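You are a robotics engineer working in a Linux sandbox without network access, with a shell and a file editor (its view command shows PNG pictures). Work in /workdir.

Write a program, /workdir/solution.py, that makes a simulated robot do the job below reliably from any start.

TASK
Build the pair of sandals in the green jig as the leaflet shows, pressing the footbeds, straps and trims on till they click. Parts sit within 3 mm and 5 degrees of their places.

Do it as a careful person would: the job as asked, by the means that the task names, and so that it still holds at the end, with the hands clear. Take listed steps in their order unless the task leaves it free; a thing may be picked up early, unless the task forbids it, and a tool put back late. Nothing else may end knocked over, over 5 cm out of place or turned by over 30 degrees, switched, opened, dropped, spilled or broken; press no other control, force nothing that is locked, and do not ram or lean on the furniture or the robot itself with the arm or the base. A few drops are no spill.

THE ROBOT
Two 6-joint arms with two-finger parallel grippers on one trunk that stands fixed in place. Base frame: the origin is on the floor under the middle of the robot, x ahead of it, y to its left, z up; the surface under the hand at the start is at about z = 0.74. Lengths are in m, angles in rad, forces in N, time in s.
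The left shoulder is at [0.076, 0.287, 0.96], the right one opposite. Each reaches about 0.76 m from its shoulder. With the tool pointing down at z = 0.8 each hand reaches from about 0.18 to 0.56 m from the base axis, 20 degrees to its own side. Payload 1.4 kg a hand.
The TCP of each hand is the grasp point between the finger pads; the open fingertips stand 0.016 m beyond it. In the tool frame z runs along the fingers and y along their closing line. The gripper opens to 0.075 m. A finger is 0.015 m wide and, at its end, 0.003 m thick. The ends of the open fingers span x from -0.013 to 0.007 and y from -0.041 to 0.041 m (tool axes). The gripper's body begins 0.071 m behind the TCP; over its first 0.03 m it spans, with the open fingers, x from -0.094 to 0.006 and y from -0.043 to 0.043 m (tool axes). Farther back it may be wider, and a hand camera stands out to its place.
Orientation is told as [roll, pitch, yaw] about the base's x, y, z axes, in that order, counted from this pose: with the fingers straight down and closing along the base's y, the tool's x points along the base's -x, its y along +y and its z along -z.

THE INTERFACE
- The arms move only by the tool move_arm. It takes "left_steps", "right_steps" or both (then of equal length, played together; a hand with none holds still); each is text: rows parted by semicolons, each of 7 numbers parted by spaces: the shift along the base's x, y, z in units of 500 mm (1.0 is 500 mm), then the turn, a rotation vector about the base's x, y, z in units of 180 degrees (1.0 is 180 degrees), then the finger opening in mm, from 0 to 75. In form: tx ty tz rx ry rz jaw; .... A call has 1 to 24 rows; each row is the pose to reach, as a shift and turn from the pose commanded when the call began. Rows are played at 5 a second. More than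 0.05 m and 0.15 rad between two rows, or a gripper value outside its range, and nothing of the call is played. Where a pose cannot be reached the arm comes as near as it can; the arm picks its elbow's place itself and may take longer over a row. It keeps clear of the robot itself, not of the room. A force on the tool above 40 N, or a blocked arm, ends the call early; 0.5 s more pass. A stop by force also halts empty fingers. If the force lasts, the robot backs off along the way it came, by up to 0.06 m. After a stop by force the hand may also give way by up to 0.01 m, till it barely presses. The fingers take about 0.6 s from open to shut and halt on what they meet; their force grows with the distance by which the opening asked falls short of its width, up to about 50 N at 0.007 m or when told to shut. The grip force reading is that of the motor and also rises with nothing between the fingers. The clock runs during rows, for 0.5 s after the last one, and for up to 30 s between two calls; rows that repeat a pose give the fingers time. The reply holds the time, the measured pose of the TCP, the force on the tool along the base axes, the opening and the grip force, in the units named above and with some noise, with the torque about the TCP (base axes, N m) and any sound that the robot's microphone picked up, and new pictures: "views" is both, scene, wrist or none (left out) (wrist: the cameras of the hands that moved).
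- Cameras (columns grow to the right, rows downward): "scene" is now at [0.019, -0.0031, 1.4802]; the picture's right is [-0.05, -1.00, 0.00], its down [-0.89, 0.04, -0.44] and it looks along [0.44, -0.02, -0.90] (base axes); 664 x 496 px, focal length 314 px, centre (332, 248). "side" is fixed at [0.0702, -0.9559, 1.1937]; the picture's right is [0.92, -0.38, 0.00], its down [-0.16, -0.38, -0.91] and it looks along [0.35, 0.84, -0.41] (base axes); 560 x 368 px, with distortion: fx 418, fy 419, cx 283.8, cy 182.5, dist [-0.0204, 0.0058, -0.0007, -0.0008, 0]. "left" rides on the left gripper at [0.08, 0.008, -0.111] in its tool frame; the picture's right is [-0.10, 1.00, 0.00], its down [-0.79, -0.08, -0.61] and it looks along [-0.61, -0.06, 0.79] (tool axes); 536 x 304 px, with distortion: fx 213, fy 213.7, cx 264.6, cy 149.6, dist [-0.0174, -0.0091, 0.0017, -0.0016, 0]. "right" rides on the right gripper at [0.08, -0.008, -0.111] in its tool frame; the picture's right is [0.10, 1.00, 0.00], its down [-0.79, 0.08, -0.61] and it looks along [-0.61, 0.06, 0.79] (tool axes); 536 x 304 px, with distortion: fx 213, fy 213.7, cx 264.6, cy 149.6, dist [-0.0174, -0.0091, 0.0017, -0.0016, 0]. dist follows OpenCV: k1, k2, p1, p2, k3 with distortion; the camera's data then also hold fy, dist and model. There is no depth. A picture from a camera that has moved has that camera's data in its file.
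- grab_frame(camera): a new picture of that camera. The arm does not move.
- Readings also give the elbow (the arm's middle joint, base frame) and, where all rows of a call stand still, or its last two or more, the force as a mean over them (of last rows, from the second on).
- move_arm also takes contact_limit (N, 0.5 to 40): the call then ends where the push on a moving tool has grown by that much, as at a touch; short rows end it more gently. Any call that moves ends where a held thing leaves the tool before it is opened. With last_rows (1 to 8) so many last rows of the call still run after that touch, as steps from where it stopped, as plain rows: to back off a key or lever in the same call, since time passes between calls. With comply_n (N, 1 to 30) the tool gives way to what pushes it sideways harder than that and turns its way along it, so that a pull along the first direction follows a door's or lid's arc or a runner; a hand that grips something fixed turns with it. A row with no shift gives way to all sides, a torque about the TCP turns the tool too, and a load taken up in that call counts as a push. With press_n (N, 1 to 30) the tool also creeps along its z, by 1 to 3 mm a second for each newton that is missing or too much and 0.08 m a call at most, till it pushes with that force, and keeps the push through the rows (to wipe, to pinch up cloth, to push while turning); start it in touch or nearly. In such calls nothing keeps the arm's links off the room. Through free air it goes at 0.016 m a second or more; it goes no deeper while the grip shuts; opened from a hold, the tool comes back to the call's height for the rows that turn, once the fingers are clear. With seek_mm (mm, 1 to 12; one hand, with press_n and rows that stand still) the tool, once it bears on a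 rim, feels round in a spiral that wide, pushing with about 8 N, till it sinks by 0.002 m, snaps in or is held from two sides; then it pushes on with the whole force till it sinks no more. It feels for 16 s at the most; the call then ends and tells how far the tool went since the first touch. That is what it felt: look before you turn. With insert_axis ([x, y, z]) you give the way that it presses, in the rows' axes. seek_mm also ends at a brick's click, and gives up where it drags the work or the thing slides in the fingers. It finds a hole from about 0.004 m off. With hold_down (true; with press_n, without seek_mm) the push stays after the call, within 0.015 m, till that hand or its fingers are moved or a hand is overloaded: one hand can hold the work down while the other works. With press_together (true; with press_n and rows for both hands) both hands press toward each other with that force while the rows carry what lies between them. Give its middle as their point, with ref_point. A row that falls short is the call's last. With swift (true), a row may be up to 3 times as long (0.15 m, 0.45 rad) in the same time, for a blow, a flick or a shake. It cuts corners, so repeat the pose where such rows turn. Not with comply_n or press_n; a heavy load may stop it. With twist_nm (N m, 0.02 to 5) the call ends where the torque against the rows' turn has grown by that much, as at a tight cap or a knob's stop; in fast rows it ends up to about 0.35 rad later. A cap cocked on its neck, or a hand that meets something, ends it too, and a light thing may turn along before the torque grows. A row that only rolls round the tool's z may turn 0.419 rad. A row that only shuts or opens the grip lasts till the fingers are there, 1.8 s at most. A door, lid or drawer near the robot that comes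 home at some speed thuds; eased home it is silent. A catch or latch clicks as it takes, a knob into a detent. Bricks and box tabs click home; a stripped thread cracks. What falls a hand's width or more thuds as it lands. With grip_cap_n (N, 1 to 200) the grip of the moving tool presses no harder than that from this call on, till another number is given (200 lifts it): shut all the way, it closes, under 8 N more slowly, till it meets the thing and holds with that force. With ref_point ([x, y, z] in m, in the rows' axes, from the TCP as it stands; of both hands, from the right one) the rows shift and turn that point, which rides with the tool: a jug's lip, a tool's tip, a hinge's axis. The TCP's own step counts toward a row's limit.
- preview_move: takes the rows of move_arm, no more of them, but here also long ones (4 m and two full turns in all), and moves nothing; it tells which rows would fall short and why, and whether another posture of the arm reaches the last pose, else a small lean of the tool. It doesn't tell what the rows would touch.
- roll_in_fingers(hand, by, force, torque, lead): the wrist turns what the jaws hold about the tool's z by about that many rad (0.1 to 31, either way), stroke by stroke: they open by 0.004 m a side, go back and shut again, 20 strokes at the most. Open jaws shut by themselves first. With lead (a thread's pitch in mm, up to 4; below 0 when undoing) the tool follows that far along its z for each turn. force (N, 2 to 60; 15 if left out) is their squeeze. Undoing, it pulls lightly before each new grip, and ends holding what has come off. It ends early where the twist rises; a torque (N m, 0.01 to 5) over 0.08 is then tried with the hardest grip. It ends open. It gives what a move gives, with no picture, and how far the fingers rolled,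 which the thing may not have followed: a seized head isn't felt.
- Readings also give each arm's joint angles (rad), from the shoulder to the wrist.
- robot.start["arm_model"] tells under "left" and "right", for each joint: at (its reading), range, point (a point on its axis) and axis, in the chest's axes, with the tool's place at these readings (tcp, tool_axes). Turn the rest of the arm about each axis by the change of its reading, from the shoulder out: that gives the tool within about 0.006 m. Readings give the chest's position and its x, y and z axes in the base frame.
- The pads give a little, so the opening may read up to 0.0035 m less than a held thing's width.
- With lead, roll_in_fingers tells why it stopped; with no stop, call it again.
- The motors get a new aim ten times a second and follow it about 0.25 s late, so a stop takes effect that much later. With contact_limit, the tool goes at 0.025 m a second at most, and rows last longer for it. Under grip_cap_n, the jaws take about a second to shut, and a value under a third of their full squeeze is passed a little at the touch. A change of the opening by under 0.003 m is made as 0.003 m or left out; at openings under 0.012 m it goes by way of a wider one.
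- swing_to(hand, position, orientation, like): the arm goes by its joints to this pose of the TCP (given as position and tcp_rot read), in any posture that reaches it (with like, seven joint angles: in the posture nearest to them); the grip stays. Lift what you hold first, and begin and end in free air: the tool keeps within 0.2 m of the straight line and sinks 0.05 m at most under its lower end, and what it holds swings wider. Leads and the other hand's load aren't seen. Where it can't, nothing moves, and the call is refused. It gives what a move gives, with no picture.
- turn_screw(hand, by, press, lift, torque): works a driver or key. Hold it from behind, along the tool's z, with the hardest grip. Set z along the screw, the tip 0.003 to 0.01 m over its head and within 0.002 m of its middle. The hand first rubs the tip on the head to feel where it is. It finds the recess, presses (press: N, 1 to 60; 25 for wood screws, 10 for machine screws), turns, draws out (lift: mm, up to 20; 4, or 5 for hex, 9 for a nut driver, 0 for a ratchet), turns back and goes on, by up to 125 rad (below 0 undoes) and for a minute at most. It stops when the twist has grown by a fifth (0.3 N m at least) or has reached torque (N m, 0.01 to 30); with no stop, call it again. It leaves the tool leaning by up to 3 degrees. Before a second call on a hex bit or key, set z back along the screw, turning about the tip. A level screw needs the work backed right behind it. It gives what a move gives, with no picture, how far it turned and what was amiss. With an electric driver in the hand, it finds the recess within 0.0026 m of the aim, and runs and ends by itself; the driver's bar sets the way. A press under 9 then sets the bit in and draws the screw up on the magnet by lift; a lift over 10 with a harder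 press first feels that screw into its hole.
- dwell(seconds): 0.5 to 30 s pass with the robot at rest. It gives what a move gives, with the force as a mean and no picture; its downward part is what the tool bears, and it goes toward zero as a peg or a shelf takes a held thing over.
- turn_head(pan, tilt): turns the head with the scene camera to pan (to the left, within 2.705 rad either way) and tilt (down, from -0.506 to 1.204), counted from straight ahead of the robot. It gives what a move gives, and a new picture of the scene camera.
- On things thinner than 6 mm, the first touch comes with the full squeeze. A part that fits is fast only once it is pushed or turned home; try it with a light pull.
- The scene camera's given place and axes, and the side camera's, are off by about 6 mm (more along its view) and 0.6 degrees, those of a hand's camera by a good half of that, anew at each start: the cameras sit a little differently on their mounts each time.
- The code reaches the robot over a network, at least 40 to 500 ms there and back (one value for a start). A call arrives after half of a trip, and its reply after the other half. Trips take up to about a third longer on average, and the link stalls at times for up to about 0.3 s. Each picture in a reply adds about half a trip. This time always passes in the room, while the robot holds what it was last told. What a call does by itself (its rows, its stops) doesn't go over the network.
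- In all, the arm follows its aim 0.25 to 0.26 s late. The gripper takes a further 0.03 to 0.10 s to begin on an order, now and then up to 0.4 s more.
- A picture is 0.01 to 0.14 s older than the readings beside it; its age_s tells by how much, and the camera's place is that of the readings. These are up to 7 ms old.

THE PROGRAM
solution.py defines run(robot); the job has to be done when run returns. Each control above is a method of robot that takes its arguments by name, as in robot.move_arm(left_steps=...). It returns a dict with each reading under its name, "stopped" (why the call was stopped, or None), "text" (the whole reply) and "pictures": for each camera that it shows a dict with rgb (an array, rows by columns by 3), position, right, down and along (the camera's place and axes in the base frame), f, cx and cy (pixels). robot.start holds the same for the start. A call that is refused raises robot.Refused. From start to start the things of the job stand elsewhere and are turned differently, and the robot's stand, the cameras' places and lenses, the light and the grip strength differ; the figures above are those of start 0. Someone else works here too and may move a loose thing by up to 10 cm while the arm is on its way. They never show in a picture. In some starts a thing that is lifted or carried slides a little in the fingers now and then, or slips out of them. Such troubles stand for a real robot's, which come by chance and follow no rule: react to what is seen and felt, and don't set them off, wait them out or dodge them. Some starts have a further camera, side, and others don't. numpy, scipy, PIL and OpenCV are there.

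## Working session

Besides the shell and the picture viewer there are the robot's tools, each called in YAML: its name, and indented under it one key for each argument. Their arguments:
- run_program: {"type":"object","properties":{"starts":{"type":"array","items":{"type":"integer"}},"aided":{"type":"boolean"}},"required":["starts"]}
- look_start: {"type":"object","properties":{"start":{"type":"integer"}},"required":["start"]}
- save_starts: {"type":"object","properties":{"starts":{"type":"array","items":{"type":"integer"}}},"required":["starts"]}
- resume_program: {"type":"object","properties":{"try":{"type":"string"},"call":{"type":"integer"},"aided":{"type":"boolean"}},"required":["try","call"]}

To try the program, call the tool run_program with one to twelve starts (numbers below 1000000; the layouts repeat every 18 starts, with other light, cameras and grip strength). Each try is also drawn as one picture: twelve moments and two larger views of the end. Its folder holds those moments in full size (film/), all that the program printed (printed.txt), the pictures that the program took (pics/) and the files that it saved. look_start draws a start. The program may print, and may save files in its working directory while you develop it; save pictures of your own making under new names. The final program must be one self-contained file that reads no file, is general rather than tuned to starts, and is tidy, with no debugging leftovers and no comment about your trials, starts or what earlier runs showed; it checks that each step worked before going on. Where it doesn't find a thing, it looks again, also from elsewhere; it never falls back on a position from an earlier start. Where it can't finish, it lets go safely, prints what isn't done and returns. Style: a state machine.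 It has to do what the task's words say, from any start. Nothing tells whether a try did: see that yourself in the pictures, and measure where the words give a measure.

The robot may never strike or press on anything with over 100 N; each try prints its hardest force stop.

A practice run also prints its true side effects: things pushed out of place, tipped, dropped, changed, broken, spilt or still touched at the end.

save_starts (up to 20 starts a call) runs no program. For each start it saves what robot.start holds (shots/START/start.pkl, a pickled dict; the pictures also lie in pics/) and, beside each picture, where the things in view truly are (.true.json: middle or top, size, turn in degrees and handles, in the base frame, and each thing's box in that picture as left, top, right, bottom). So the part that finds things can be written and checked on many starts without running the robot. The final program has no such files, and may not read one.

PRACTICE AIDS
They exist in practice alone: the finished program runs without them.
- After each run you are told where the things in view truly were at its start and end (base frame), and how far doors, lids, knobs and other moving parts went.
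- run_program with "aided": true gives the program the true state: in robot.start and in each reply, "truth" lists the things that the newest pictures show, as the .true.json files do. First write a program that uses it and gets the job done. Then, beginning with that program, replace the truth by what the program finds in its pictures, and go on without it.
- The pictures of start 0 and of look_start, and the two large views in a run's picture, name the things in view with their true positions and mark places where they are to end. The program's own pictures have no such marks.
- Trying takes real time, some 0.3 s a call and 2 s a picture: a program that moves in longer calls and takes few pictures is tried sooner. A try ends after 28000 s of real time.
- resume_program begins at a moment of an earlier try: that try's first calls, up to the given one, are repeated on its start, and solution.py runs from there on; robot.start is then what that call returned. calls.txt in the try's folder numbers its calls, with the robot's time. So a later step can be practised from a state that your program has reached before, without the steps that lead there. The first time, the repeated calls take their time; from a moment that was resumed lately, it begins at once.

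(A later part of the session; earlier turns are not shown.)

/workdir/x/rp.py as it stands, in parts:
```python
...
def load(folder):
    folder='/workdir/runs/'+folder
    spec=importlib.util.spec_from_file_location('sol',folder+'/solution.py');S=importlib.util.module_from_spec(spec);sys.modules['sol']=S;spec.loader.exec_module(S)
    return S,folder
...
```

```bash
cd /workdir && cat > x/lg.py <<'E'
import pickle,sys,numpy as np
np.set_printoptions(precision=1,suppress=True,linewidth=200)
L=pickle.load(open('/workdir/runs/%s/log.pkl'%sys.argv[1],'rb'))
for k in range(int(sys.argv[2]),min(int(sys.argv[3])+1,len(L))):
    e=L[k];o=e['o'];a=e['a']
    h='left' if 'left_steps' in a or a.get('hand')=='left' or a.get('camera')=='left' else 'right'
    rows=a.get(h+'_steps','')
    x={k:v for k,v in a.items() if not k.endswith('_steps')}
    if h+'_position' in o:
        print(k,'%.1f'%o['clock'],e['n'],h,rows.count(';')+1 if rows else '',x if e['n']!='swing_to' else '',np.array(o[h+'_position'])*1000,'w %.1f g %.0f'%(o[h+'_grip_width']*1000,o[h+'_finger_force']),'f',np.array(o[h+'_contact_force']),o.get('stopped') or '',[l for l in o['text'].split('\n') if 'heard' in l] or '')
    else: print(k,e['n'],x)
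E
python3 x/lg.py 026_start3 38 56; cat src/e_vision.py
```

```text
38 166.7 move_arm left 8 {} [418.3 190.4 805.9] w 74.9 g 0 f [ 2.6 -1.2  0. ]  
39 grab_frame {'camera': 'left'}
40 168.3 move_arm left 2 {} [416.2 191.7 782.5] w 74.9 g 0 f [0.2 0.4 0.8]  
41 170.3 move_arm left 6 {} [417.3 190.1 756.6] w 74.9 g 0 f [0.1 0.9 0.4]  
42 174.9 move_arm left 3 {'grip_cap_n': 16} [417.4 191.  756.1] w 33.5 g 12 f [ 0.5 -0.7  1.5]  
43 177.0 move_arm left 6 {} [413.5 191.9 801.9] w 33.5 g 12 f [-1.   0.9 -3.2]  
44 grab_frame {'camera': 'left'}
45 178.7 move_arm left 3 {} [409.8 232.3 827.5] w 33.5 g 12 f [ 1.7 -1.1 -2. ]  
46 180.0 move_arm left 3 {} [416.1 189.2 804.6] w 33.5 g 12 f [-1.4  0.5 -0.3]  
47 grab_frame {'camera': 'left'}
48 182.6 move_arm left 7 {} [414.4 191.2 755.8] w 33.5 g 12 f [-0.1  0.   1.9]  
49 184.2 move_arm left 3 {'grip_cap_n': 200} [418.4 189.5 756.6] w 74.9 g 0 f [0.  0.  0.5]  
50 186.1 move_arm left 6 {} [422.1 188.9 808.4] w 74.9 g 0 f [-0.1  0.6 -1.6]  
51 187.7 move_arm left 4 {} [430.3 191.  808.7] w 74.9 g 0 f [-0.5 -0.9  0.8]  
52 grab_frame {'camera': 'left'}
53 189.3 move_arm left 2 {} [426.2 193.4 781.7] w 74.9 g 0 f [-0.3 -1.1  1.2]  
54 191.2 move_arm left 6 {} [426.2 194.3 757.4] w 74.9 g 0 f [-0.4  0.3  0.3]  
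55 192.2 move_arm left 1 {} [424.4 194.1 755.8] w 74.9 g 0 f [-0.9  0.   1.4]  
56 196.2 move_arm left 3 {'grip_cap_n': 10} [424.1 194.1 755.8] w 37.1 g 7 f [-1.1 -0.1  0.4]  


# ---------------------------------------------------------------- fitting shapes to pictures

STEP = 0.5
TEMPLATE = np.arange(-3.25, 3.3, STEP)
CHANNELS = np.array([[1, 1, 1], [6, -6, 0], [0, 6, -6]]) / 3


class Picture:
    """One camera picture with its lens, its pose and the gripper parts that stand before it."""

    def __init__(self, data):
        self.rgb = np.asarray(data["rgb"], np.float32)
        self.size = np.array(self.rgb.shape[1::-1])
        self.focal = np.array([data["f"], data.get("fy", data["f"])], float)
        self.centre = np.array([data["cx"], data["cy"]], float)
        self.lens = np.array(data.get("dist", np.zeros(5)), float)
        axes = np.c_[data["right"], data["down"], data["along"]]
        self.pose = pose(Rotation.from_matrix(axes).as_matrix(), data["position"])
        self.blocked = np.zeros(self.rgb.shape[:2], np.uint8)

    def pixels(self, local):
        """Pixels of points told in the camera's frame."""
        x, y = np.moveaxis(np.clip(local[..., :2] / np.maximum(local[..., 2:], 1e-3), -1.7, 1.7), -1, 0)
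        k1, k2, p1, p2, _ = self.lens
        r = np.minimum(x * x + y * y, 2.8)
        gain = 1 + k1 * r + k2 * r * r
        return np.stack([x * gain + 2 * p1 * x * y + p2 * (r + 2 * x * x),
                         y * gain + p1 * (r + 2 * y * y) + 2 * p2 * x * y], -1) * self.focal + self.centre

    def project(self, points):
        return self.pixels(apply(invert(self.pose), points))

    def shows(self, points, margin=4):
        local = apply(invert(self.pose), points)
        return self.sees(self.pixels(local), margin) & (local[..., 2] > 0.03)

    def sees(self, pixels, margin=2):
        inside = ((pixels >= margin) & (pixels <= self.size - 1 - margin)).all(-1)
        u, v = np.moveaxis(np.clip(np.rint(pixels), 0, self.size - 1).astype(int), -1, 0)
        return inside & (self.blocked[v, u] == 0)

    def block(self, points, margin):
        """Leaves out what lies behind the convex hull of these points."""
        local = apply(invert(self.pose), points)
        if (local[:, 2] > 0.02).sum() > 2:
            hull = cv2.convexHull(np.rint(self.pixels(local[local[:, 2] > 0.02])).astype(np.int32))
            cv2.fillConvexPoly(self.blocked, hull, 1)
            cv2.polylines(self.blocked, [hull], True, 1, 2 * margin + 1)

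    def without(self, bodies):
        """A copy in which these bodies are left out."""
        other = copy.copy(self)
        other.blocked = self.blocked.copy()
        for shape, placement in bodies:
            other.block(apply(placement, shape.points), 3)
        return other

    def grain(self, point):
        """The size of a pixel at a point."""
        return apply(invert(self.pose), point)[..., 2] / self.focal[0]

    def sample(self, pixels):
        grid = pixels.reshape(len(pixels), -1, 2).astype(np.float32)
        values = cv2.remap(self.rgb, grid, None, cv2.INTER_LINEAR, borderMode=cv2.BORDER_REPLICATE)
        return values.reshape(*pixels.shape[:-1], 3)


def cast(camera, bodies, rays):
    """Inverse depth and expected colour along rays (x, y, 1) of a camera; the bench lies behind all."""
    corners, colours = [], []
    for shape, placement in bodies:
        corners.append(apply(invert(camera) @ placement, shape.points)[shape.faces])
        colours.append(shape.shades(placement, camera[:3, 3]))
    corners, colours = np.vstack(corners), np.vstack(colours)
    volume = np.linalg.det(corners)
    keep = (volume < -1e-14) & (corners[..., 2].max(1) > 0.01)
    corners, colours, volume = corners[keep], colours[keep], volume[keep]
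    flat = corners[..., :2] / np.maximum(corners[..., 2:], 1e-4)
    low, high = flat.min(1), flat.max(1)
    weights = np.cross(np.roll(corners, -1, 1), np.roll(corners, -2, 1)) / volume[:, None, None]
    nearness, seen = np.zeros(len(rays)), np.ones((len(rays), 3))
    cells = np.floor(rays[:, :2] / 0.15) @ (1000, 1)
    for cell in np.unique(cells):
        chosen = np.flatnonzero(cells == cell)
        bundle = rays[chosen]
        near = np.flatnonzero(((high >= bundle[:, :2].min(0)) & (low <= bundle[:, :2].max(0))).all(1))
        if len(near):
            a, b, c = (bundle @ weights[near, k].T for k in range(3))
            hits = np.where((a >= 0) & (b >= 0) & (c >= 0), a + b + c, 0)
            nearness[chosen] = hits.max(1)
            seen[chosen] = np.where(nearness[chosen, None] > 0, colours[near[hits.argmax(1)]], 1)
    return nearness, seen


class Contour:
    """Points on the visible edges of bodies, and how well the picture shows each edge beside its point."""

    def __init__(self, picture, bodies, others=(), count=350):
        self.picture = picture
        ends, index = self.edges(bodies)
        spans = norm(np.diff(picture.pixels(ends), axis=1)[:, 0])
        total = np.r_[0, np.cumsum(spans)]
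        pitch = max(1.5, total[-1] / count)
        marks = np.arange(pitch / 2, total[-1], pitch)
        edge = np.searchsorted(total, marks) - 1
        share = (marks - total[edge]) / spans[edge]
        direction = ends[edge, 1] - ends[edge, 0]
        local = ends[edge, 0] + direction * share[:, None]
        pixels = picture.pixels(local)
        tangent = picture.pixels(local + direction * 0.01) - pixels
        tangent /= np.maximum(norm(tangent), 1e-9)[:, None]
        self.local, self.pixels, self.normal = local, pixels, tangent[:, ::-1] * (1, -1)
        self.source = np.c_[index[edge], share]
        self.pitch = pitch
        self.keep(picture.sees(pixels, 4) & (local[:, 2] > 0.03) & (norm(tangent) > 0.5))
        if len(self.local):
            self.expect([*bodies, *others])

    def edges(self, bodies):
        ends, index = [], []
        for number, (shape, placement) in enumerate(bodies):
            relative = invert(self.picture.pose) @ placement
            local = apply(relative, shape.points)
            facing = ((shape.normals @ relative[:3, :3].T) * local[shape.faces[:, 0]]).sum(1) < 0
            first, second = facing[shape.edge_faces].T
            drawn = (first != second) | (shape.sharp & first)
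            drawn &= local[shape.edges, 2].max(1) > 0.03
            ends.append(local[shape.edges[drawn]])
            index.append(np.c_[np.full(drawn.sum(), number), shape.edges[drawn]])
        return np.vstack(ends), np.vstack(index)

    def keep(self, chosen):
        for name in ("local", "pixels", "normal", "source"):
            setattr(self, name, getattr(self, name)[chosen])

    def expect(self, bodies):
        """Drops hidden points, and keeps the change of colour that is due across each of the others."""
        rays = self.local / self.local[:, 2:]
        nearness, _ = cast(self.picture.pose, bodies, rays)
        shown = nearness < 1 / (self.local[:, 2] - 1 * MM)
        self.keep(shown)
        across = np.c_[self.normal / self.picture.focal, np.zeros(shown.sum())]
        fans = rays[shown, None] + across[:, None] * TEMPLATE[:, None]
        colours = cast(self.picture.pose, bodies, fans.reshape(-1, 3))[1].reshape(fans.shape)
        slope = ndimage.gaussian_filter1d(colours, 1.0 / STEP, axis=1, order=1, mode="nearest")
        slope /= colours.mean(1, keepdims=True) + 0.05
        weights = slope @ CHANNELS.T @ CHANNELS * np.exp(-TEMPLATE ** 2 / 10)[:, None]
        power = (weights * slope).sum((1, 2))
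        strong = power > 0.003
        self.keep(strong)
        self.template = weights[strong] / power[strong, None, None]
        self.worth = power[strong] / (power[strong] + 0.015)

    def search(self, reach):
        """Rates each place across the edges, and finds the edge-like ones to a part of a pixel."""
        half = int(reach / STEP)
        self.places = np.arange(-half, half + 1) * STEP
        wide = np.arange(-half, half + len(TEMPLATE)) * STEP + TEMPLATE[0]
        line = self.pixels[:, None] + self.normal[:, None] * wide[:, None]
        tangent = self.normal[:, None, ::-1] * (1, -1)
        colours = sum(self.picture.sample(line + tangent * k) for k in (-1.2, 0, 1.2)) / 3
        slope = ndimage.gaussian_filter1d(colours, 0.5 / STEP, axis=1, order=1, mode="nearest")
        windows = np.lib.stride_tricks.sliding_window_view(slope, len(TEMPLATE), axis=1)
        response = np.einsum("ntcs,nsc->ntc", windows, self.template)
        light = np.lib.stride_tricks.sliding_window_view(colours, len(TEMPLATE), axis=1).mean(-1) + 10
        clear = np.lib.stride_tricks.sliding_window_view(self.picture.sees(line), len(TEMPLATE), axis=1)
        before, match, after = ((np.roll(response, k, 1) / light).sum(-1) for k in (1, 0, -1))
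        self.open = clear[..., 3:-3].all(-1)
        peak = (match > before) & (match >= after) & (match > 0.2) & self.open
        peak[:, [0, -1]] = False
        self.found = self.places + STEP * np.clip((after - before) / (4 * match - 2 * before - 2 * after + 1e-9), -1, 1)
        self.rating = np.where(peak, np.clip(match / 0.6, 0, 1) * np.clip(3 / np.maximum(match, 1), 0, 1), 0)

    def motion(self, frame):
        """How far each point moves across its edge for small motions of the frame, in pixels."""
        relative = invert(self.picture.pose) @ frame
        arms = apply(invert(relative), self.local)
        slope = np.stack([((self.picture.pixels(self.local + axis * 1e-5) - self.pixels) * self.normal).sum(1)
                          for axis in relative[:3, :3].T], 1) / 1e-5
        return np.c_[slope, np.cross(arms, slope)]


@dataclass
class Estimate:
    """A pose, its uncertainty about its own axes, and the share of its edges that the picture bears out."""
    pose: np.ndarray
    doubt: np.ndarray
    support: float = 0.0
    length: float = 0.0


def settle(slopes, found, rating, worth, start, pull, widths):
    """Robust least squares from `start`: each point goes to the best edge near where it is due."""
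    state, rows = start, np.arange(len(slopes))
    for width in widths:
        misses = found - (slopes @ state)[:, None]
        closeness = rating / (1 + (misses / width) ** 2) ** 2
        best = closeness.argmax(1)
        weights = worth * closeness[rows, best] / max(width, 0.6) ** 2
        information = slopes.T @ (slopes * weights[:, None]) + np.eye(len(state))
        state = np.linalg.solve(information, slopes.T @ (weights * found[rows, best]) + pull)
    agreement = (rating * np.exp(-(found - (slopes @ state)[:, None]) ** 2 / 1.3)).max(1)
    return state, information, agreement


def fit(pictures, bodies, frame, doubt, others=(), rounds=3, count=350):
    """The pose of a frame that carries `bodies`, from its edges in pictures and a prior guess."""
    state = np.zeros(doubt.shape[1])
    information = np.eye(len(state))
    result = Estimate(frame, doubt)
    for attempt in range(rounds):
        placed = [(shape, result.pose @ placement) for shape, placement in bodies]
        contours = [Contour(picture, placed, others, count) for picture in pictures]
        contours = [contour for contour in contours if len(contour.local) > 5]
        if not contours:
            return Estimate(frame, doubt)
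        slopes = np.vstack([contour.motion(result.pose) for contour in contours]) @ doubt
        reach = np.clip(2.5 * np.percentile(norm(slopes), 90) + 2, 4, 30) if attempt == 0 else 4
        for contour in contours:
            contour.search(reach)
        found, rating, worth, clear = (np.concatenate([getattr(contour, name) for contour in contours])
                                       for name in ("found", "rating", "worth", "open"))
        pitch = np.concatenate([np.full(len(contour.local), contour.pitch) for contour in contours])
        worth = worth * np.minimum(pitch, 5) / 5
        starts = best_guesses(slopes, rating, worth, reach) if reach > 4 else [np.zeros(len(state))]
        widths = (2, 1.5, 1, 1, 0.6, 0.6) if attempt == 0 else (1.2, 0.8, 0.6, 0.5, 0.5)
        trials = [settle(slopes, found, rating, worth, start, -state, widths) for start in starts]
        step, information, agreement = max(
            trials, key=lambda trial: trial[2] @ worth - 0.25 * np.sum((state + trial[0]) ** 2))
        state = state + step
        judged = clear[:, clear.shape[1] // 2] * worth
        result = Estimate(frame @ from_vector(doubt @ state), doubt,
                          agreement @ judged / max(judged.sum(), 1e-9), judged.sum() * 5)
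    result.doubt = doubt @ np.linalg.cholesky(np.linalg.inv(information))
    return result


def best_guesses(slopes, rating, worth, reach):
    """Starting points spread over the prior, chosen by how many edges they meet."""
    strengths, directions = np.linalg.svd(slopes / np.sqrt(len(slopes)), full_matrices=False)[1:]
    loose = directions[strengths > 0.7]
    guesses = np.random.default_rng(0).normal(size=(min(3000, 12 ** len(loose) + 20), len(loose))) * 1.2 @ loose
    guesses[0] = 0
    width = np.clip(reach / 8, 1.0, 3.0)
    soft = np.minimum(ndimage.gaussian_filter1d(rating, width / STEP, axis=1) * 2.5 * width / STEP, 1)
    soft = np.pad(soft - soft.mean(1, keepdims=True), ((0, 0), (1, 1)))
    columns = np.clip(np.rint(guesses @ slopes.T / STEP).astype(int) + soft.shape[1] // 2, 0, soft.shape[1] - 1)
    scores = soft[np.arange(len(slopes)), columns] @ worth - 0.25 * (guesses ** 2).sum(1)
    chosen = [guesses[0]]
    for guess in guesses[np.argsort(-scores)[:60]]:
        if len(chosen) < 7 and all(np.std(slopes @ (guess - other)) > 1.5 for other in chosen):
            chosen.append(guess)
    return chosen


def hunt(picture, bodies, frame, doubt, enough, others=(), tries=40):
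    """Fits from guesses all over a wide prior, till one of them is borne out."""
    guesses = np.random.default_rng(1).normal(size=(tries, doubt.shape[1]))
    guesses[0] = 0
    best = Estimate(frame, doubt)
    for guess in guesses:
        found = fit([picture], bodies, frame @ from_vector(doubt @ guess), doubt * 0.6, others)
        if found.support * found.length > best.support * best.length:
            best = found
        if best.support > enough:
            break
    return fit([picture], bodies, best.pose, doubt * 0.6, others) if best.support else best
```

```bash
cd /workdir && python3 x/lg.py 026_start3 56 64; python3 - <<'E'
import pickle,numpy as np
L=pickle.load(open('/workdir/runs/026_start3/log.pkl','rb'))
for k in range(52,66):
    o=L[k]['o']
    if 'truth' in o:
        print(k,[(np.round(np.array(t['centre'])*1000),t['tilt'],t['yaw']) for t in o['truth'] if t['name']=='left outsole'])
print(L[57]['o']['text'])
E
```

```text
56 196.2 move_arm left 3 {'grip_cap_n': 10} [424.1 194.1 755.8] w 37.1 g 7 f [-1.1 -0.1  0.4]  
57 198.7 move_arm left 6 {} [426.8 192.6 807.3] w 23.8 g 0 f [ 0.   0.3 -0.5] stopped in row 6 (left hand): the held thing left the tool; the commanded pose is now the measured one 
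58 199.7 swing_to left   [427.6 192.  808.3] w 7.0 g 0 f [ 0.   1.3 -0.8]  
59 201.2 move_arm left 4 {} [430.  192.2 839.2] w 0.0 g 0 f [-1.2  0.8 -0.9]  
60 202.8 move_arm left 4 {} [416.8 190.9 807.2] w 74.9 g 0 f [ 0.1 -0.2 -0.1]  
61 grab_frame {'camera': 'left'}
62 204.6 move_arm left 2 {} [411.4 195.3 781.1] w 74.9 g 0 f [-2.6  0.6  1. ]  
63 206.6 move_arm left 6 {} [410.2 194.9 757.1] w 74.9 g 0 f [ 0.1 -0.3  1.2]  
64 210.8 move_arm left 3 {'grip_cap_n': 16} [409.8 194.8 756.1] w 33.5 g 12 f [ 0.7 -0.7  0. ]  
52 [(array([444., 193., 757.]), 0, -80.0)]
53 [(array([444., 193., 757.]), 0, -80.0)]
54 [(array([444., 193., 757.]), 0, -80.0)]
55 [(array([444., 193., 757.]), 0, -80.0)]
56 [(array([450., 196., 758.]), 0, -79.0)]
57 [(array([440., 197., 757.]), 0, -80.0)]
58 [(array([440., 197., 757.]), 0, -80.0)]
59 [(array([440., 197., 757.]), 0, -80.0)]
60 [(array([440., 197., 757.]), 0, -80.0)]
61 [(array([440., 197., 757.]), 0, -80.0)]
62 [(array([440., 197., 757.]), 0, -80.0)]
63 [(array([440., 197., 757.]), 0, -80.0)]
64 [(array([440., 197., 758.]), 0, -81.0)]
65 [(array([437., 198., 802.]), 1, -81.0)]
clock: 198.7
left_position: [0.4268, 0.1926, 0.8073]
left_tcp_rot: [0.028, -0.502, 0.197]
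left_contact_force: [0.0, 0.3, -0.5]
left_moment: [-0.03, -0.02, -0.01]
left_grip_width: 0.0238
left_finger_force: 0.0
left_joint angles: [0.351, 0.405, 0.0, 2.098, 0.215, 1.848, 0.496]
left_elbow: [0.1759, 0.257, 1.2031]
right_position: [0.1176, -0.589, 1.0019]
right_tcp_rot: [-0.016, 0.04, -1.351]
right_contact_force: [-0.2, 0.3, -0.3]
right_moment: [-0.02, 0.02, -0.02]
right_grip_width: 0.0749
right_finger_force: 0.0
right_joint angles: [-1.363, 0.298, 0.0, 1.403, 1.482, 1.588, -0.012]
right_elbow: [0.0799, -0.3949, 1.2119]
left joints allow a turn about the tool's z of: [2.618, -1.571]
chest position: [-0.0001, -0.0, 0.9601]
chest axes: [[1.0, 0.0, 0.0], [0.0, 1.0, 0.0], [0.0, 0.0, 1.0]]
head pan, tilt: [0.0, 1.002]
stopped in row 6 (left hand): the held thing left the tool; the commanded pose is now the measured one
```

```bash
cd /workdir/x && cat pv.py rp.py qa.sh q5.py && python3 pv.py 026_start3 2 1.3 121 149 176 189
```

```text
# pv.py run cols scale call... : pictures from a run's log (the last picture at or before each call)
from lay import *
import sys
log=pickle.load(open('/workdir/runs/%s/log.pkl'%sys.argv[1],'rb'));z=float(sys.argv[3]);ims=[]
for k in map(int,sys.argv[4:]):
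    while not log[k]['o'].get('pictures'): k-=1
    for c,p in log[k]['o']['pictures'].items():
        im=cv2.imdecode(p['rgb'],1)
        if c!='scene': im=im[::-1,::-1]
        ims.append(label(cv2.resize(im,None,fx=z,fy=z,interpolation=cv2.INTER_CUBIC),'%d %s'%(k,c)))
sheet(ims,int(sys.argv[2]))
# replay(folder,upto) -> (module, job, tap): replays a log with the run's own solution.py; hook(job,tap,S) may patch things
import sys,os,pickle,importlib.util,hashlib
def load(folder):
    folder='/workdir/runs/'+folder
    spec=importlib.util.spec_from_file_location('sol',folder+'/solution.py');S=importlib.util.module_from_spec(spec);sys.modules['sol']=S;spec.loader.exec_module(S)
    return S,folder
def replay(folder,upto=None,hook=None):
    S,folder=load(folder);tap=S.Tap(None,folder,upto);job=S.Assembly(tap)
    if hook: hook(job,tap,S)
    try: job.run()
    except SystemExit as e: print(e)
    return S,job,tap
cd /workdir; python3 build.py; cd x; export OMP_NUM_THREADS=1 OPENBLAS_NUM_THREADS=1; python3 q1.py 0 1 2 3 4 5 6 7 8 > /tmp/qa.txt 2>&1 & python3 q1.py 9 10 11 12 13 14 15 16 17 > /tmp/qb.txt 2>&1; wait; cat /tmp/qa.txt /tmp/qb.txt | python3 -c "
import sys,re
for l in sys.stdin:
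    h,*r=re.split(r'(?<=s) (?=ou:)',l.strip(),maxsplit=1)
    print(h,' | '.join(x for x in (r[0].split(' | ') if r else []) if 'inf' in x or int(re.search(r'\((\d+)\)',x)[1])>(11 if x[:2] in('to','in','an') else 4)))"
from q1 import *
def why(s,kind,xy):
    J,B,arms,parts=world(s);p=min([q for q in parts if q.kind==kind],key=lambda q:norm(q.pose[:2,3]*1000-xy))
    rest=[q for q in parts if q is not p and KINDS.index(q.kind)>=KINDS.index(kind)]
    placed=[(JIG,J)]+[(shape_of(k,sd),J@shift(y=sd*.0581)@seat(k)) for k in KINDS[:KINDS.index(kind)] for sd in SIDES]
    sp=Space(Terrain(B.ground,placed+[(q.shape,q.pose) for q in rest]));print('==',s,kind,xy,'yaw %.0f'%np.degrees(heading(p.pose)))
    for side in ([p.side] if kind in SOLE_HEIGHTS else SIDES):
        pl=Planner(arms,sp,B,p,J@shift(y=side*.0581)@seat(kind))
        print(' goal',side,'fits',[np.isfinite(pl.values[h]).sum() for h in SIDES])
    for h in SIDES:
        T=p.pose@pl.tools;q=arms[h].rough_joints(T);b=carry(T,hand_balls(pl.openings));m=.05*sp.DEPTHS
        a=np.minimum(leeway(q),leeway(arms[h].rough_joints(shift(z=.05)@T)))>.02;st=np.minimum(stand_gap(carry(T,GUARDS)),stand_gap(carry(shift(z=.05)@T,GUARDS)));c=sp.terrain.clearance(b,m+.002,m-.001)>0
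        print(' arm',h,'reach',a.sum(),'+stand',(a&(st>.007)).sum(),'best stand %.3f'%st[a].max(initial=-1),'+terrain',(a&c).sum(),'all',np.isfinite(pl.taking(h,p.pose)).sum())
    pl.add_detours();print(' spots',len(pl.spots),[[np.isfinite(c).any(1).sum() for c in pl.choices[h]] for h in SIDES])
for a in [(0,'buckle',(293,-115)),(2,'outsole',(509,184)),(4,'outsole',(600,278)),(4,'outsole',(576,-116)),(5,'outsole',(530,258)),(9,'buckle',(223,-119)),(10,'flower',(245,-5)),(10,'buckle',(183,-249)),(10,'buckle',(251,210)),(11,'footbed',(627,485)),(12,'flower',(179,279)),(12,'buckle',(193,-149)),(12,'buckle',(180,12))]: why(*a)
```

View /workdir/v/a.png

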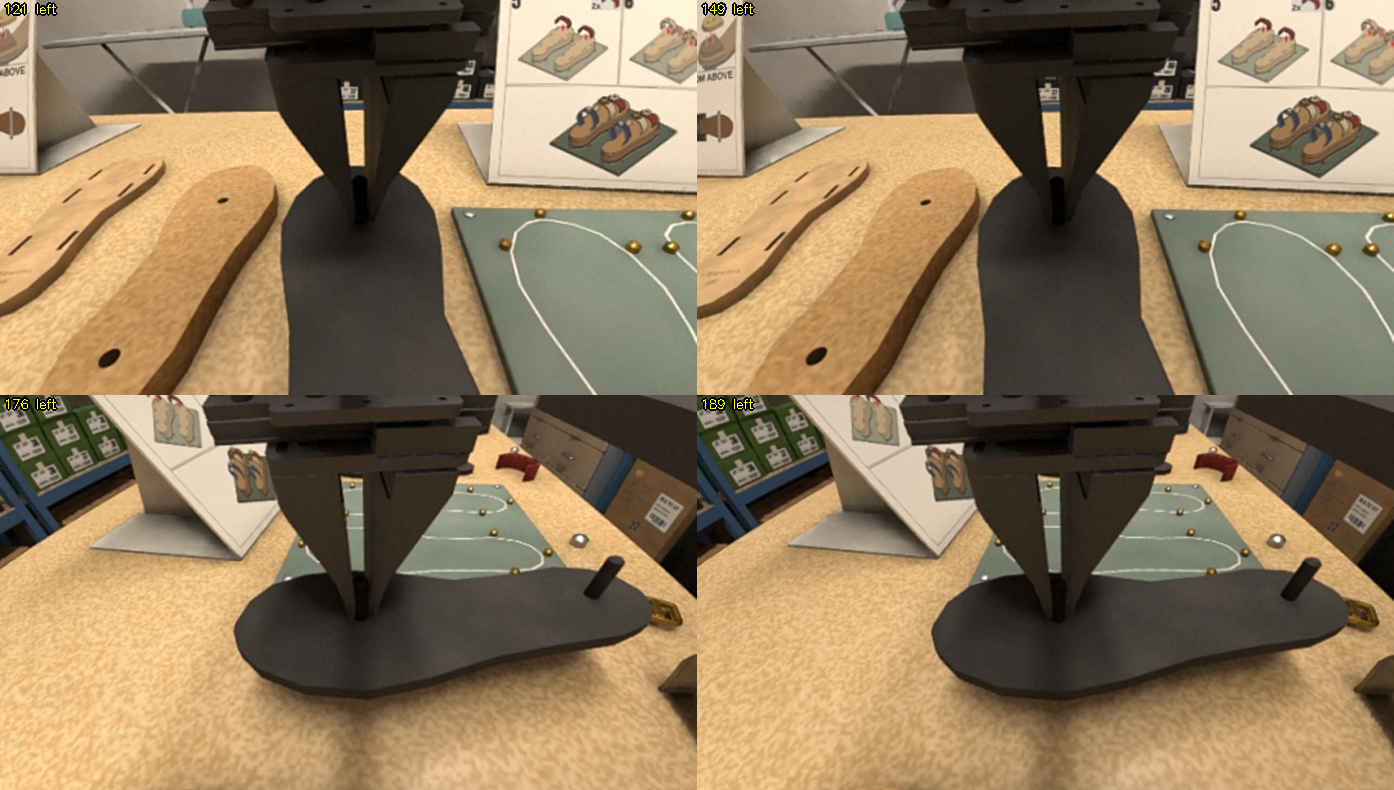

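```bash
cd /workdir; cat x/q1.py x/lay.py; grep -v "    fit" runs/023_start7/trace.txt | tail -75
```

```text
from lay import *
import sys
class FakeBench: pass
def world(s):
    st=start(s);P=Picture(st['pictures']['scene']);f=fit([P],[(p.shape,p.pose) for p in layout(s)],I4,reframe(P.pose)@spread((6,6,10),.6),count=900);P.pose=invert(f.pose)@P.pose;J=find_jig(P);B=FakeBench()
    G=Terrain.grid();x,y=G[...,0]-J[0,3],G[...,1]-J[1,3]
    B.ground=(TABLE+np.where(abs(y)<.21,np.clip((x-.17)/np.tan(15*DEG),0,.26),0)).astype(np.float32)
    B.inner=((x>-.22)&(abs(y)<.58)&(x<.35)&(G[...,0]>.225)).astype(np.uint8)
    arms={sd:Arm(sd,st) for sd in SIDES}
    return J,B,arms,layout(s)
tilt=lambda T:np.degrees(np.arccos(np.clip(-T[2,2],-1,1)))
def plan_all(s,hook=None):
    J,B,arms,parts=world(s);placed=[(JIG,J)];out=[]
    for kind in KINDS:
        free=[1,-1]
        for p in sorted([p for p in parts if p.kind==kind],key=lambda p:-abs(p.centre[1])):
            side=p.side if kind in SOLE_HEIGHTS else (1 if p.centre[1]>J[1,3] else -1) if len(free)==2 else free[0]
            free.remove(side);parts.remove(p);goal=J@shift(y=side*.0581)@seat(kind)
            sp=Space(Terrain(B.ground,placed+[(q.shape,q.pose) for q in parts]));t=time.time()
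            pl=Planner(arms,sp,B,p,goal);T=p.pose;txt='';total=None
            for hop in range(4):
                c,h,g=pl.best_pick(T);total=total or c
                if not np.isfinite(c): txt+='FAIL%s'%(T[:2,3]*1000).round();break
                txt+='%s%d'%('LR'[h<0],tilt(T@g.tool))
                while True:
                    st=pl.next_step(h,g);txt+=' %s%d'%(st.action[0],tilt(st.pose@g.tool))
                    if st.action!='pass': break
                    if hook: hook(s,p,h,g,st)
                    h,g=-h,st.grasp;txt+='/%d'%tilt(st.pose@g.tool)
                if st.action=='fit': break
                T=st.pose;txt+=' '
            out.append('%s:%s(%.0f)'%(kind[:2],txt,total));placed.append((p.shape,goal))
        for side in free: placed.append((shape_of(kind,side),J@shift(y=side*.0581)@seat(kind)))
    return J,out
if __name__=='__main__':
    for s in map(int,sys.argv[1:]):
        t=time.time();J,out=plan_all(s);print(s,(J[:2,3]*1000).round(),'%.0fs'%(time.time()-t),' | '.join(out),flush=True)
import sys;sys.path.insert(0,'/workdir')
from core import *
import core,json,glob,pickle,time
exec(open('/workdir/x/dev.py').read())
def layout(s):
    seen=[]
    for f in sorted(glob.glob(f'/workdir/shots/{s}/pics/*.true.json')):
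        for t in json.load(open(f))['things']:
            if not any(t['centre']==u['centre'] for u in seen): seen.append(t)
    out=[]
    for t in seen:
        try: k,sd,T=true_part(t)
        except Exception: continue
        if k in KINDS: out.append(Part(k,sd if k in SOLE_HEIGHTS else 1,T))
    return out
def start(s): return pickle.load(open(f'/workdir/shots/{s}/start.pkl','rb'))
WANT=[(k,sd) for k in KINDS for sd in (SIDES if k in SOLE_HEIGHTS else (1,))]
def obs(folder):
    out=[]
    for d in pickle.load(open('/workdir/runs/%s/obs.pkl'%folder,'rb')):
        P=Picture.__new__(Picture);P.rgb=d['rgb'].astype(np.float32);P.size=np.array(P.rgb.shape[1::-1])
        for k in('pose','focal','centre','lens','blocked','call','centres','jig','truth'): setattr(P,k,d[k])
        out.append(P)
    return out
def sheet(ims,cols,dst='/workdir/v/a.png'):
    h=max(i.shape[0] for i in ims);w=max(i.shape[1] for i in ims)
    W=np.zeros((h*((len(ims)+cols-1)//cols),w*min(cols,len(ims)),3),np.uint8)
    for k,i in enumerate(ims): W[k//cols*h:k//cols*h+i.shape[0],k%cols*w:k%cols*w+i.shape[1]]=i
    cv2.imwrite(dst,W[...,::-1])
def label(im,t):
    im=np.ascontiguousarray(im);cv2.putText(im,t,(3,13),0,.42,(0,0,0),3);cv2.putText(im,t,(3,13),0,.42,(255,255,0),1);return im
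 307  563s inspect pass w=2.2 cpu 1
 319  590s hand_over  cpu 1
 320  590s inspect rest w=63.2 cpu 1
 326  602s rest  cpu 0
 326  602s choose toe side -1 arm -1 at [ 481.  -360.3  761. ] tilt 18 cpu 0
 328  603s approach  cpu 1
 331  606s     lower [0.6 0.7 0.3 1.5 0.6 0.4]
 334  611s take  cpu 0
 335  611s inspect fit w=63.2 cpu 0
 338  615s     measure [ 0.8 -1.2 20.6 -5.3  4.2 -2.4]
 341  617s     measure [ 0.2 -0.3 14.  -0.5 -0.1  0.3]
 342  618s align  cpu 0
 344  624s     measure [  0.6  -0.3   3.1   1.3   5.3 -11.9]
 344  624s insert snaps 0 cpu 0
 345  626s     bear_down 8 [ 0.5  0.4  0.  -2.7 -2.  -1.6] f [-0.7  0.   7.7]
 346  628s     bear_down 14 [ 0.7  0.2  0.1 -3.5 -5.7 -3.3] f [-4.9 -1.4 13.2]
 347  629s     bear_down 0.5 [-0.1  0.1 -2.7 -8.  -3.9 -1.7] f [-6.2 -2.6 -1.2]
 347  629s press snaps 1 cpu 0
 349  633s release  cpu 0
 350  633s verify  cpu 0
 352  637s search missing instep cpu 3
 354  644s search missing  cpu 4
 354  644s search missing  cpu 0
 354  644s choose instep side -1 arm -1 at [ 336.5 -632.3  753. ] tilt 45 cpu 1
 356  653s !! approach the instep is not where it was seen
 356  653s approach  cpu 2
 356  653s recover  cpu 0
 358  659s search missing  cpu 3
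 358  659s search missing  cpu 0
 358  659s choose instep side -1 arm -1 at [ 338.6 -631.3  753. ] tilt 45 cpu 1
 360  667s !! approach the instep is not where it was seen
 360  667s approach  cpu 2
 360  667s recover  cpu 0
 362  674s search missing  cpu 2
 362  674s search missing  cpu 0
 362  674s choose instep side -1 arm -1 at [ 340.1 -632.5  753. ] tilt 45 cpu 1
 364  681s !! approach the instep is not where it was seen
 364  681s approach  cpu 2
 364  681s recover  cpu 0
 366  687s search missing  cpu 3
 366  687s search missing  cpu 0
 366  687s choose instep side -1 arm -1 at [ 337.6 -633.4  753. ] tilt 45 cpu 1
 368  693s !! approach the instep is not where it was seen
 368  693s approach  cpu 2
 368  693s recover  cpu 0
 370  699s search missing  cpu 3
 370  699s search missing  cpu 0
 370  699s choose instep side -1 arm -1 at [ 336.8 -632.5  753. ] tilt 45 cpu 1
 372  706s !! approach the instep is not where it was seen
 372  706s approach  cpu 2
 372  706s recover  cpu 0
 374  713s search missing  cpu 4
 374  713s search missing  cpu 0
 374  713s choose instep side -1 arm -1 at [ 338.7 -631.8  753. ] tilt 45 cpu 1
 376  721s !! approach the instep is not where it was seen
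 376  721s approach  cpu 2
 376  721s recover  cpu 0
 378  728s search missing  cpu 3
 378  728s search missing  cpu 0
 378  728s choose instep side -1 arm -1 at [ 338.8 -631.2  753. ] tilt 45 cpu 1
 380  735s !! approach the instep is not where it was seen
 380  735s approach  cpu 2
 380  735s recover  cpu 0
 382  742s search missing  cpu 3
 382  742s search missing  cpu 0
 382  742s choose instep side -1 arm -1 at [ 338.4 -630.7  753. ] tilt 45 cpu 1
 384  751s !! approach the instep is not where it was seen
 384  751s approach  cpu 2
 384  751s recover  cpu 0
 386  757s search missing  cpu 2
 386  757s search missing  cpu 0
 386  757s choose instep side -1 arm -1 at [ 338.2 -632.9  753. ] tilt 45 cpu 1
 388  762s !! approach the instep is not where it was seen
 388  762s approach  cpu 2
 389  768s finish  cpu 0
```

```bash
cd /workdir && cat x/e9.py; grep -v "    fit" runs/023_start7/trace.txt | sed -n '/choose toe/,/hand_over/p' | head -70; cat ed.py
```

```text
np.set_printoptions(precision=0,suppress=True,linewidth=200)
def run(robot):
    rig=Rig(robot);arm=rig.arms[-1];pilot=Pilot(rig);pilot.park(rig.arms[1]);rig.grip(arm,0)
    def show(t,o=None): print(t,'lag',(arm.aim-arm.joints)*1000,'f',arm.force,'p',arm.tool[:3,3]*1000)
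    for tilt,x,yaw,pace in((12,.43,.68,.008),(12,.43,.68,.016),(28,.5,0,.012),(45,.5,0,.012)):
        T=shift(x,0.02,0.762)@turn(z=yaw)@turn(y=-tilt*DEG)@DOWNWARD
        pilot.travel(arm,shift(z=.04)@T);rig.glide(arm,shift(z=-.012)@T,.005,free=False);anchor=arm.tool
        print('--',tilt,pace)
        try:
            rig.bear_down(arm,anchor,6);show(6);base=arm.aim;low=arm.tool
            for F in (20,26,32,36,40,44,48):
                keep=arm.load;arm.load=arm.torques(arm.joints,F);j=arm.joints_for(low);arm.load=keep
                peak=arm.pushing_aim(j,np.zeros(6),F);print('  peak',(peak-arm.joints)*1000)
                rig.sweep(arm,[peak,base],pace);show(F)
        except (Trouble,robot.Refused) as e: print(F,e);show('stop')
        rig.take_stock(arm);rig.glide(arm,shift(z=.04)@T,.01,free=False)
 236  439s choose toe side 1 arm 1 at [430.5 417.1 752. ] tilt 0 cpu 1
 238  444s approach  cpu 1
 241  448s     lower [ 1.4  0.3  0.5 -1.6 -3.7  2.7]
 244  453s take  cpu 0
 245  453s inspect pass w=2.2 cpu 1
 261  484s hand_over  cpu 1
 277  508s choose toe side -1 arm -1 at [ 349.  -535.7  752. ] tilt 0 cpu 1
 279  514s approach  cpu 1
 282  517s     lower [-1.1  0.5 -1.1  8.3  5.5  0.8]
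 285  522s take  cpu 0
 286  522s inspect rest w=63.2 cpu 1
 293  538s rest  cpu 0
 293  538s choose toe side -1 arm 1 at [305.4 -79.6 752. ] tilt 0 cpu 1
 298  553s approach  cpu 1
 303  558s     lower [-0.4  0.6 -2.9  5.2  2.9  1.5]
 306  563s take  cpu 0
 307  563s inspect pass w=2.2 cpu 1
 319  590s hand_over  cpu 1
 326  602s choose toe side -1 arm -1 at [ 481.  -360.3  761. ] tilt 18 cpu 0
 328  603s approach  cpu 1
 331  606s     lower [0.6 0.7 0.3 1.5 0.6 0.4]
 334  611s take  cpu 0
 335  611s inspect fit w=63.2 cpu 0
 338  615s     measure [ 0.8 -1.2 20.6 -5.3  4.2 -2.4]
 341  617s     measure [ 0.2 -0.3 14.  -0.5 -0.1  0.3]
 342  618s align  cpu 0
 344  624s     measure [  0.6  -0.3   3.1   1.3   5.3 -11.9]
 344  624s insert snaps 0 cpu 0
 345  626s     bear_down 8 [ 0.5  0.4  0.  -2.7 -2.  -1.6] f [-0.7  0.   7.7]
 346  628s     bear_down 14 [ 0.7  0.2  0.1 -3.5 -5.7 -3.3] f [-4.9 -1.4 13.2]
 347  629s     bear_down 0.5 [-0.1  0.1 -2.7 -8.  -3.9 -1.7] f [-6.2 -2.6 -1.2]
 347  629s press snaps 1 cpu 0
 349  633s release  cpu 0
 350  633s verify  cpu 0
 352  637s search missing instep cpu 3
 354  644s search missing  cpu 4
 354  644s search missing  cpu 0
 354  644s choose instep side -1 arm -1 at [ 336.5 -632.3  753. ] tilt 45 cpu 1
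 356  653s !! approach the instep is not where it was seen
 356  653s approach  cpu 2
 356  653s recover  cpu 0
 358  659s search missing  cpu 3
 358  659s search missing  cpu 0
 358  659s choose instep side -1 arm -1 at [ 338.6 -631.3  753. ] tilt 45 cpu 1
 360  667s !! approach the instep is not where it was seen
 360  667s approach  cpu 2
 360  667s recover  cpu 0
 362  674s search missing  cpu 2
 362  674s search missing  cpu 0
 362  674s choose instep side -1 arm -1 at [ 340.1 -632.5  753. ] tilt 45 cpu 1
 364  681s !! approach the instep is not where it was seen
 364  681s approach  cpu 2
 364  681s recover  cpu 0
 366  687s search missing  cpu 3
 366  687s search missing  cpu 0
 366  687s choose instep side -1 arm -1 at [ 337.6 -633.4  753. ] tilt 45 cpu 1
 368  693s !! approach the instep is not where it was seen
 368  693s approach  cpu 2
 368  693s recover  cpu 0
 370  699s search missing  cpu 3
 370  699s search missing  cpu 0
 370  699s choose instep side -1 arm -1 at [ 336.8 -632.5  753. ] tilt 45 cpu 1
 372  706s !! approach the instep is not where it was seen
 372  706s approach  cpu 2
 372  706s recover  cpu 0
 374  713s search missing  cpu 4
 374  713s search missing  cpu 0
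 374  713s choose instep side -1 arm -1 at [ 338.7 -631.8  753. ] tilt 45 cpu 1
 376  721s !! approach the instep is not where it was seen
 376  721s approach  cpu 2
def sub(f,*pairs):
    f='/workdir/'+f;s=open(f).read()
    for a,b in pairs:
        assert s.count(a)==1,(f,a,s.count(a))
        s=s.replace(a,b)
    open(f,'w').write(s)
def cut(f,a,b,new):
    f='/workdir/'+f;s=open(f).read();assert s.count(a)==1,(a,s.count(a));i=s.index(a);j=s.index(b,i+1) if b else len(s)
    open(f,'w').write(s[:i]+new+s[j:])
```

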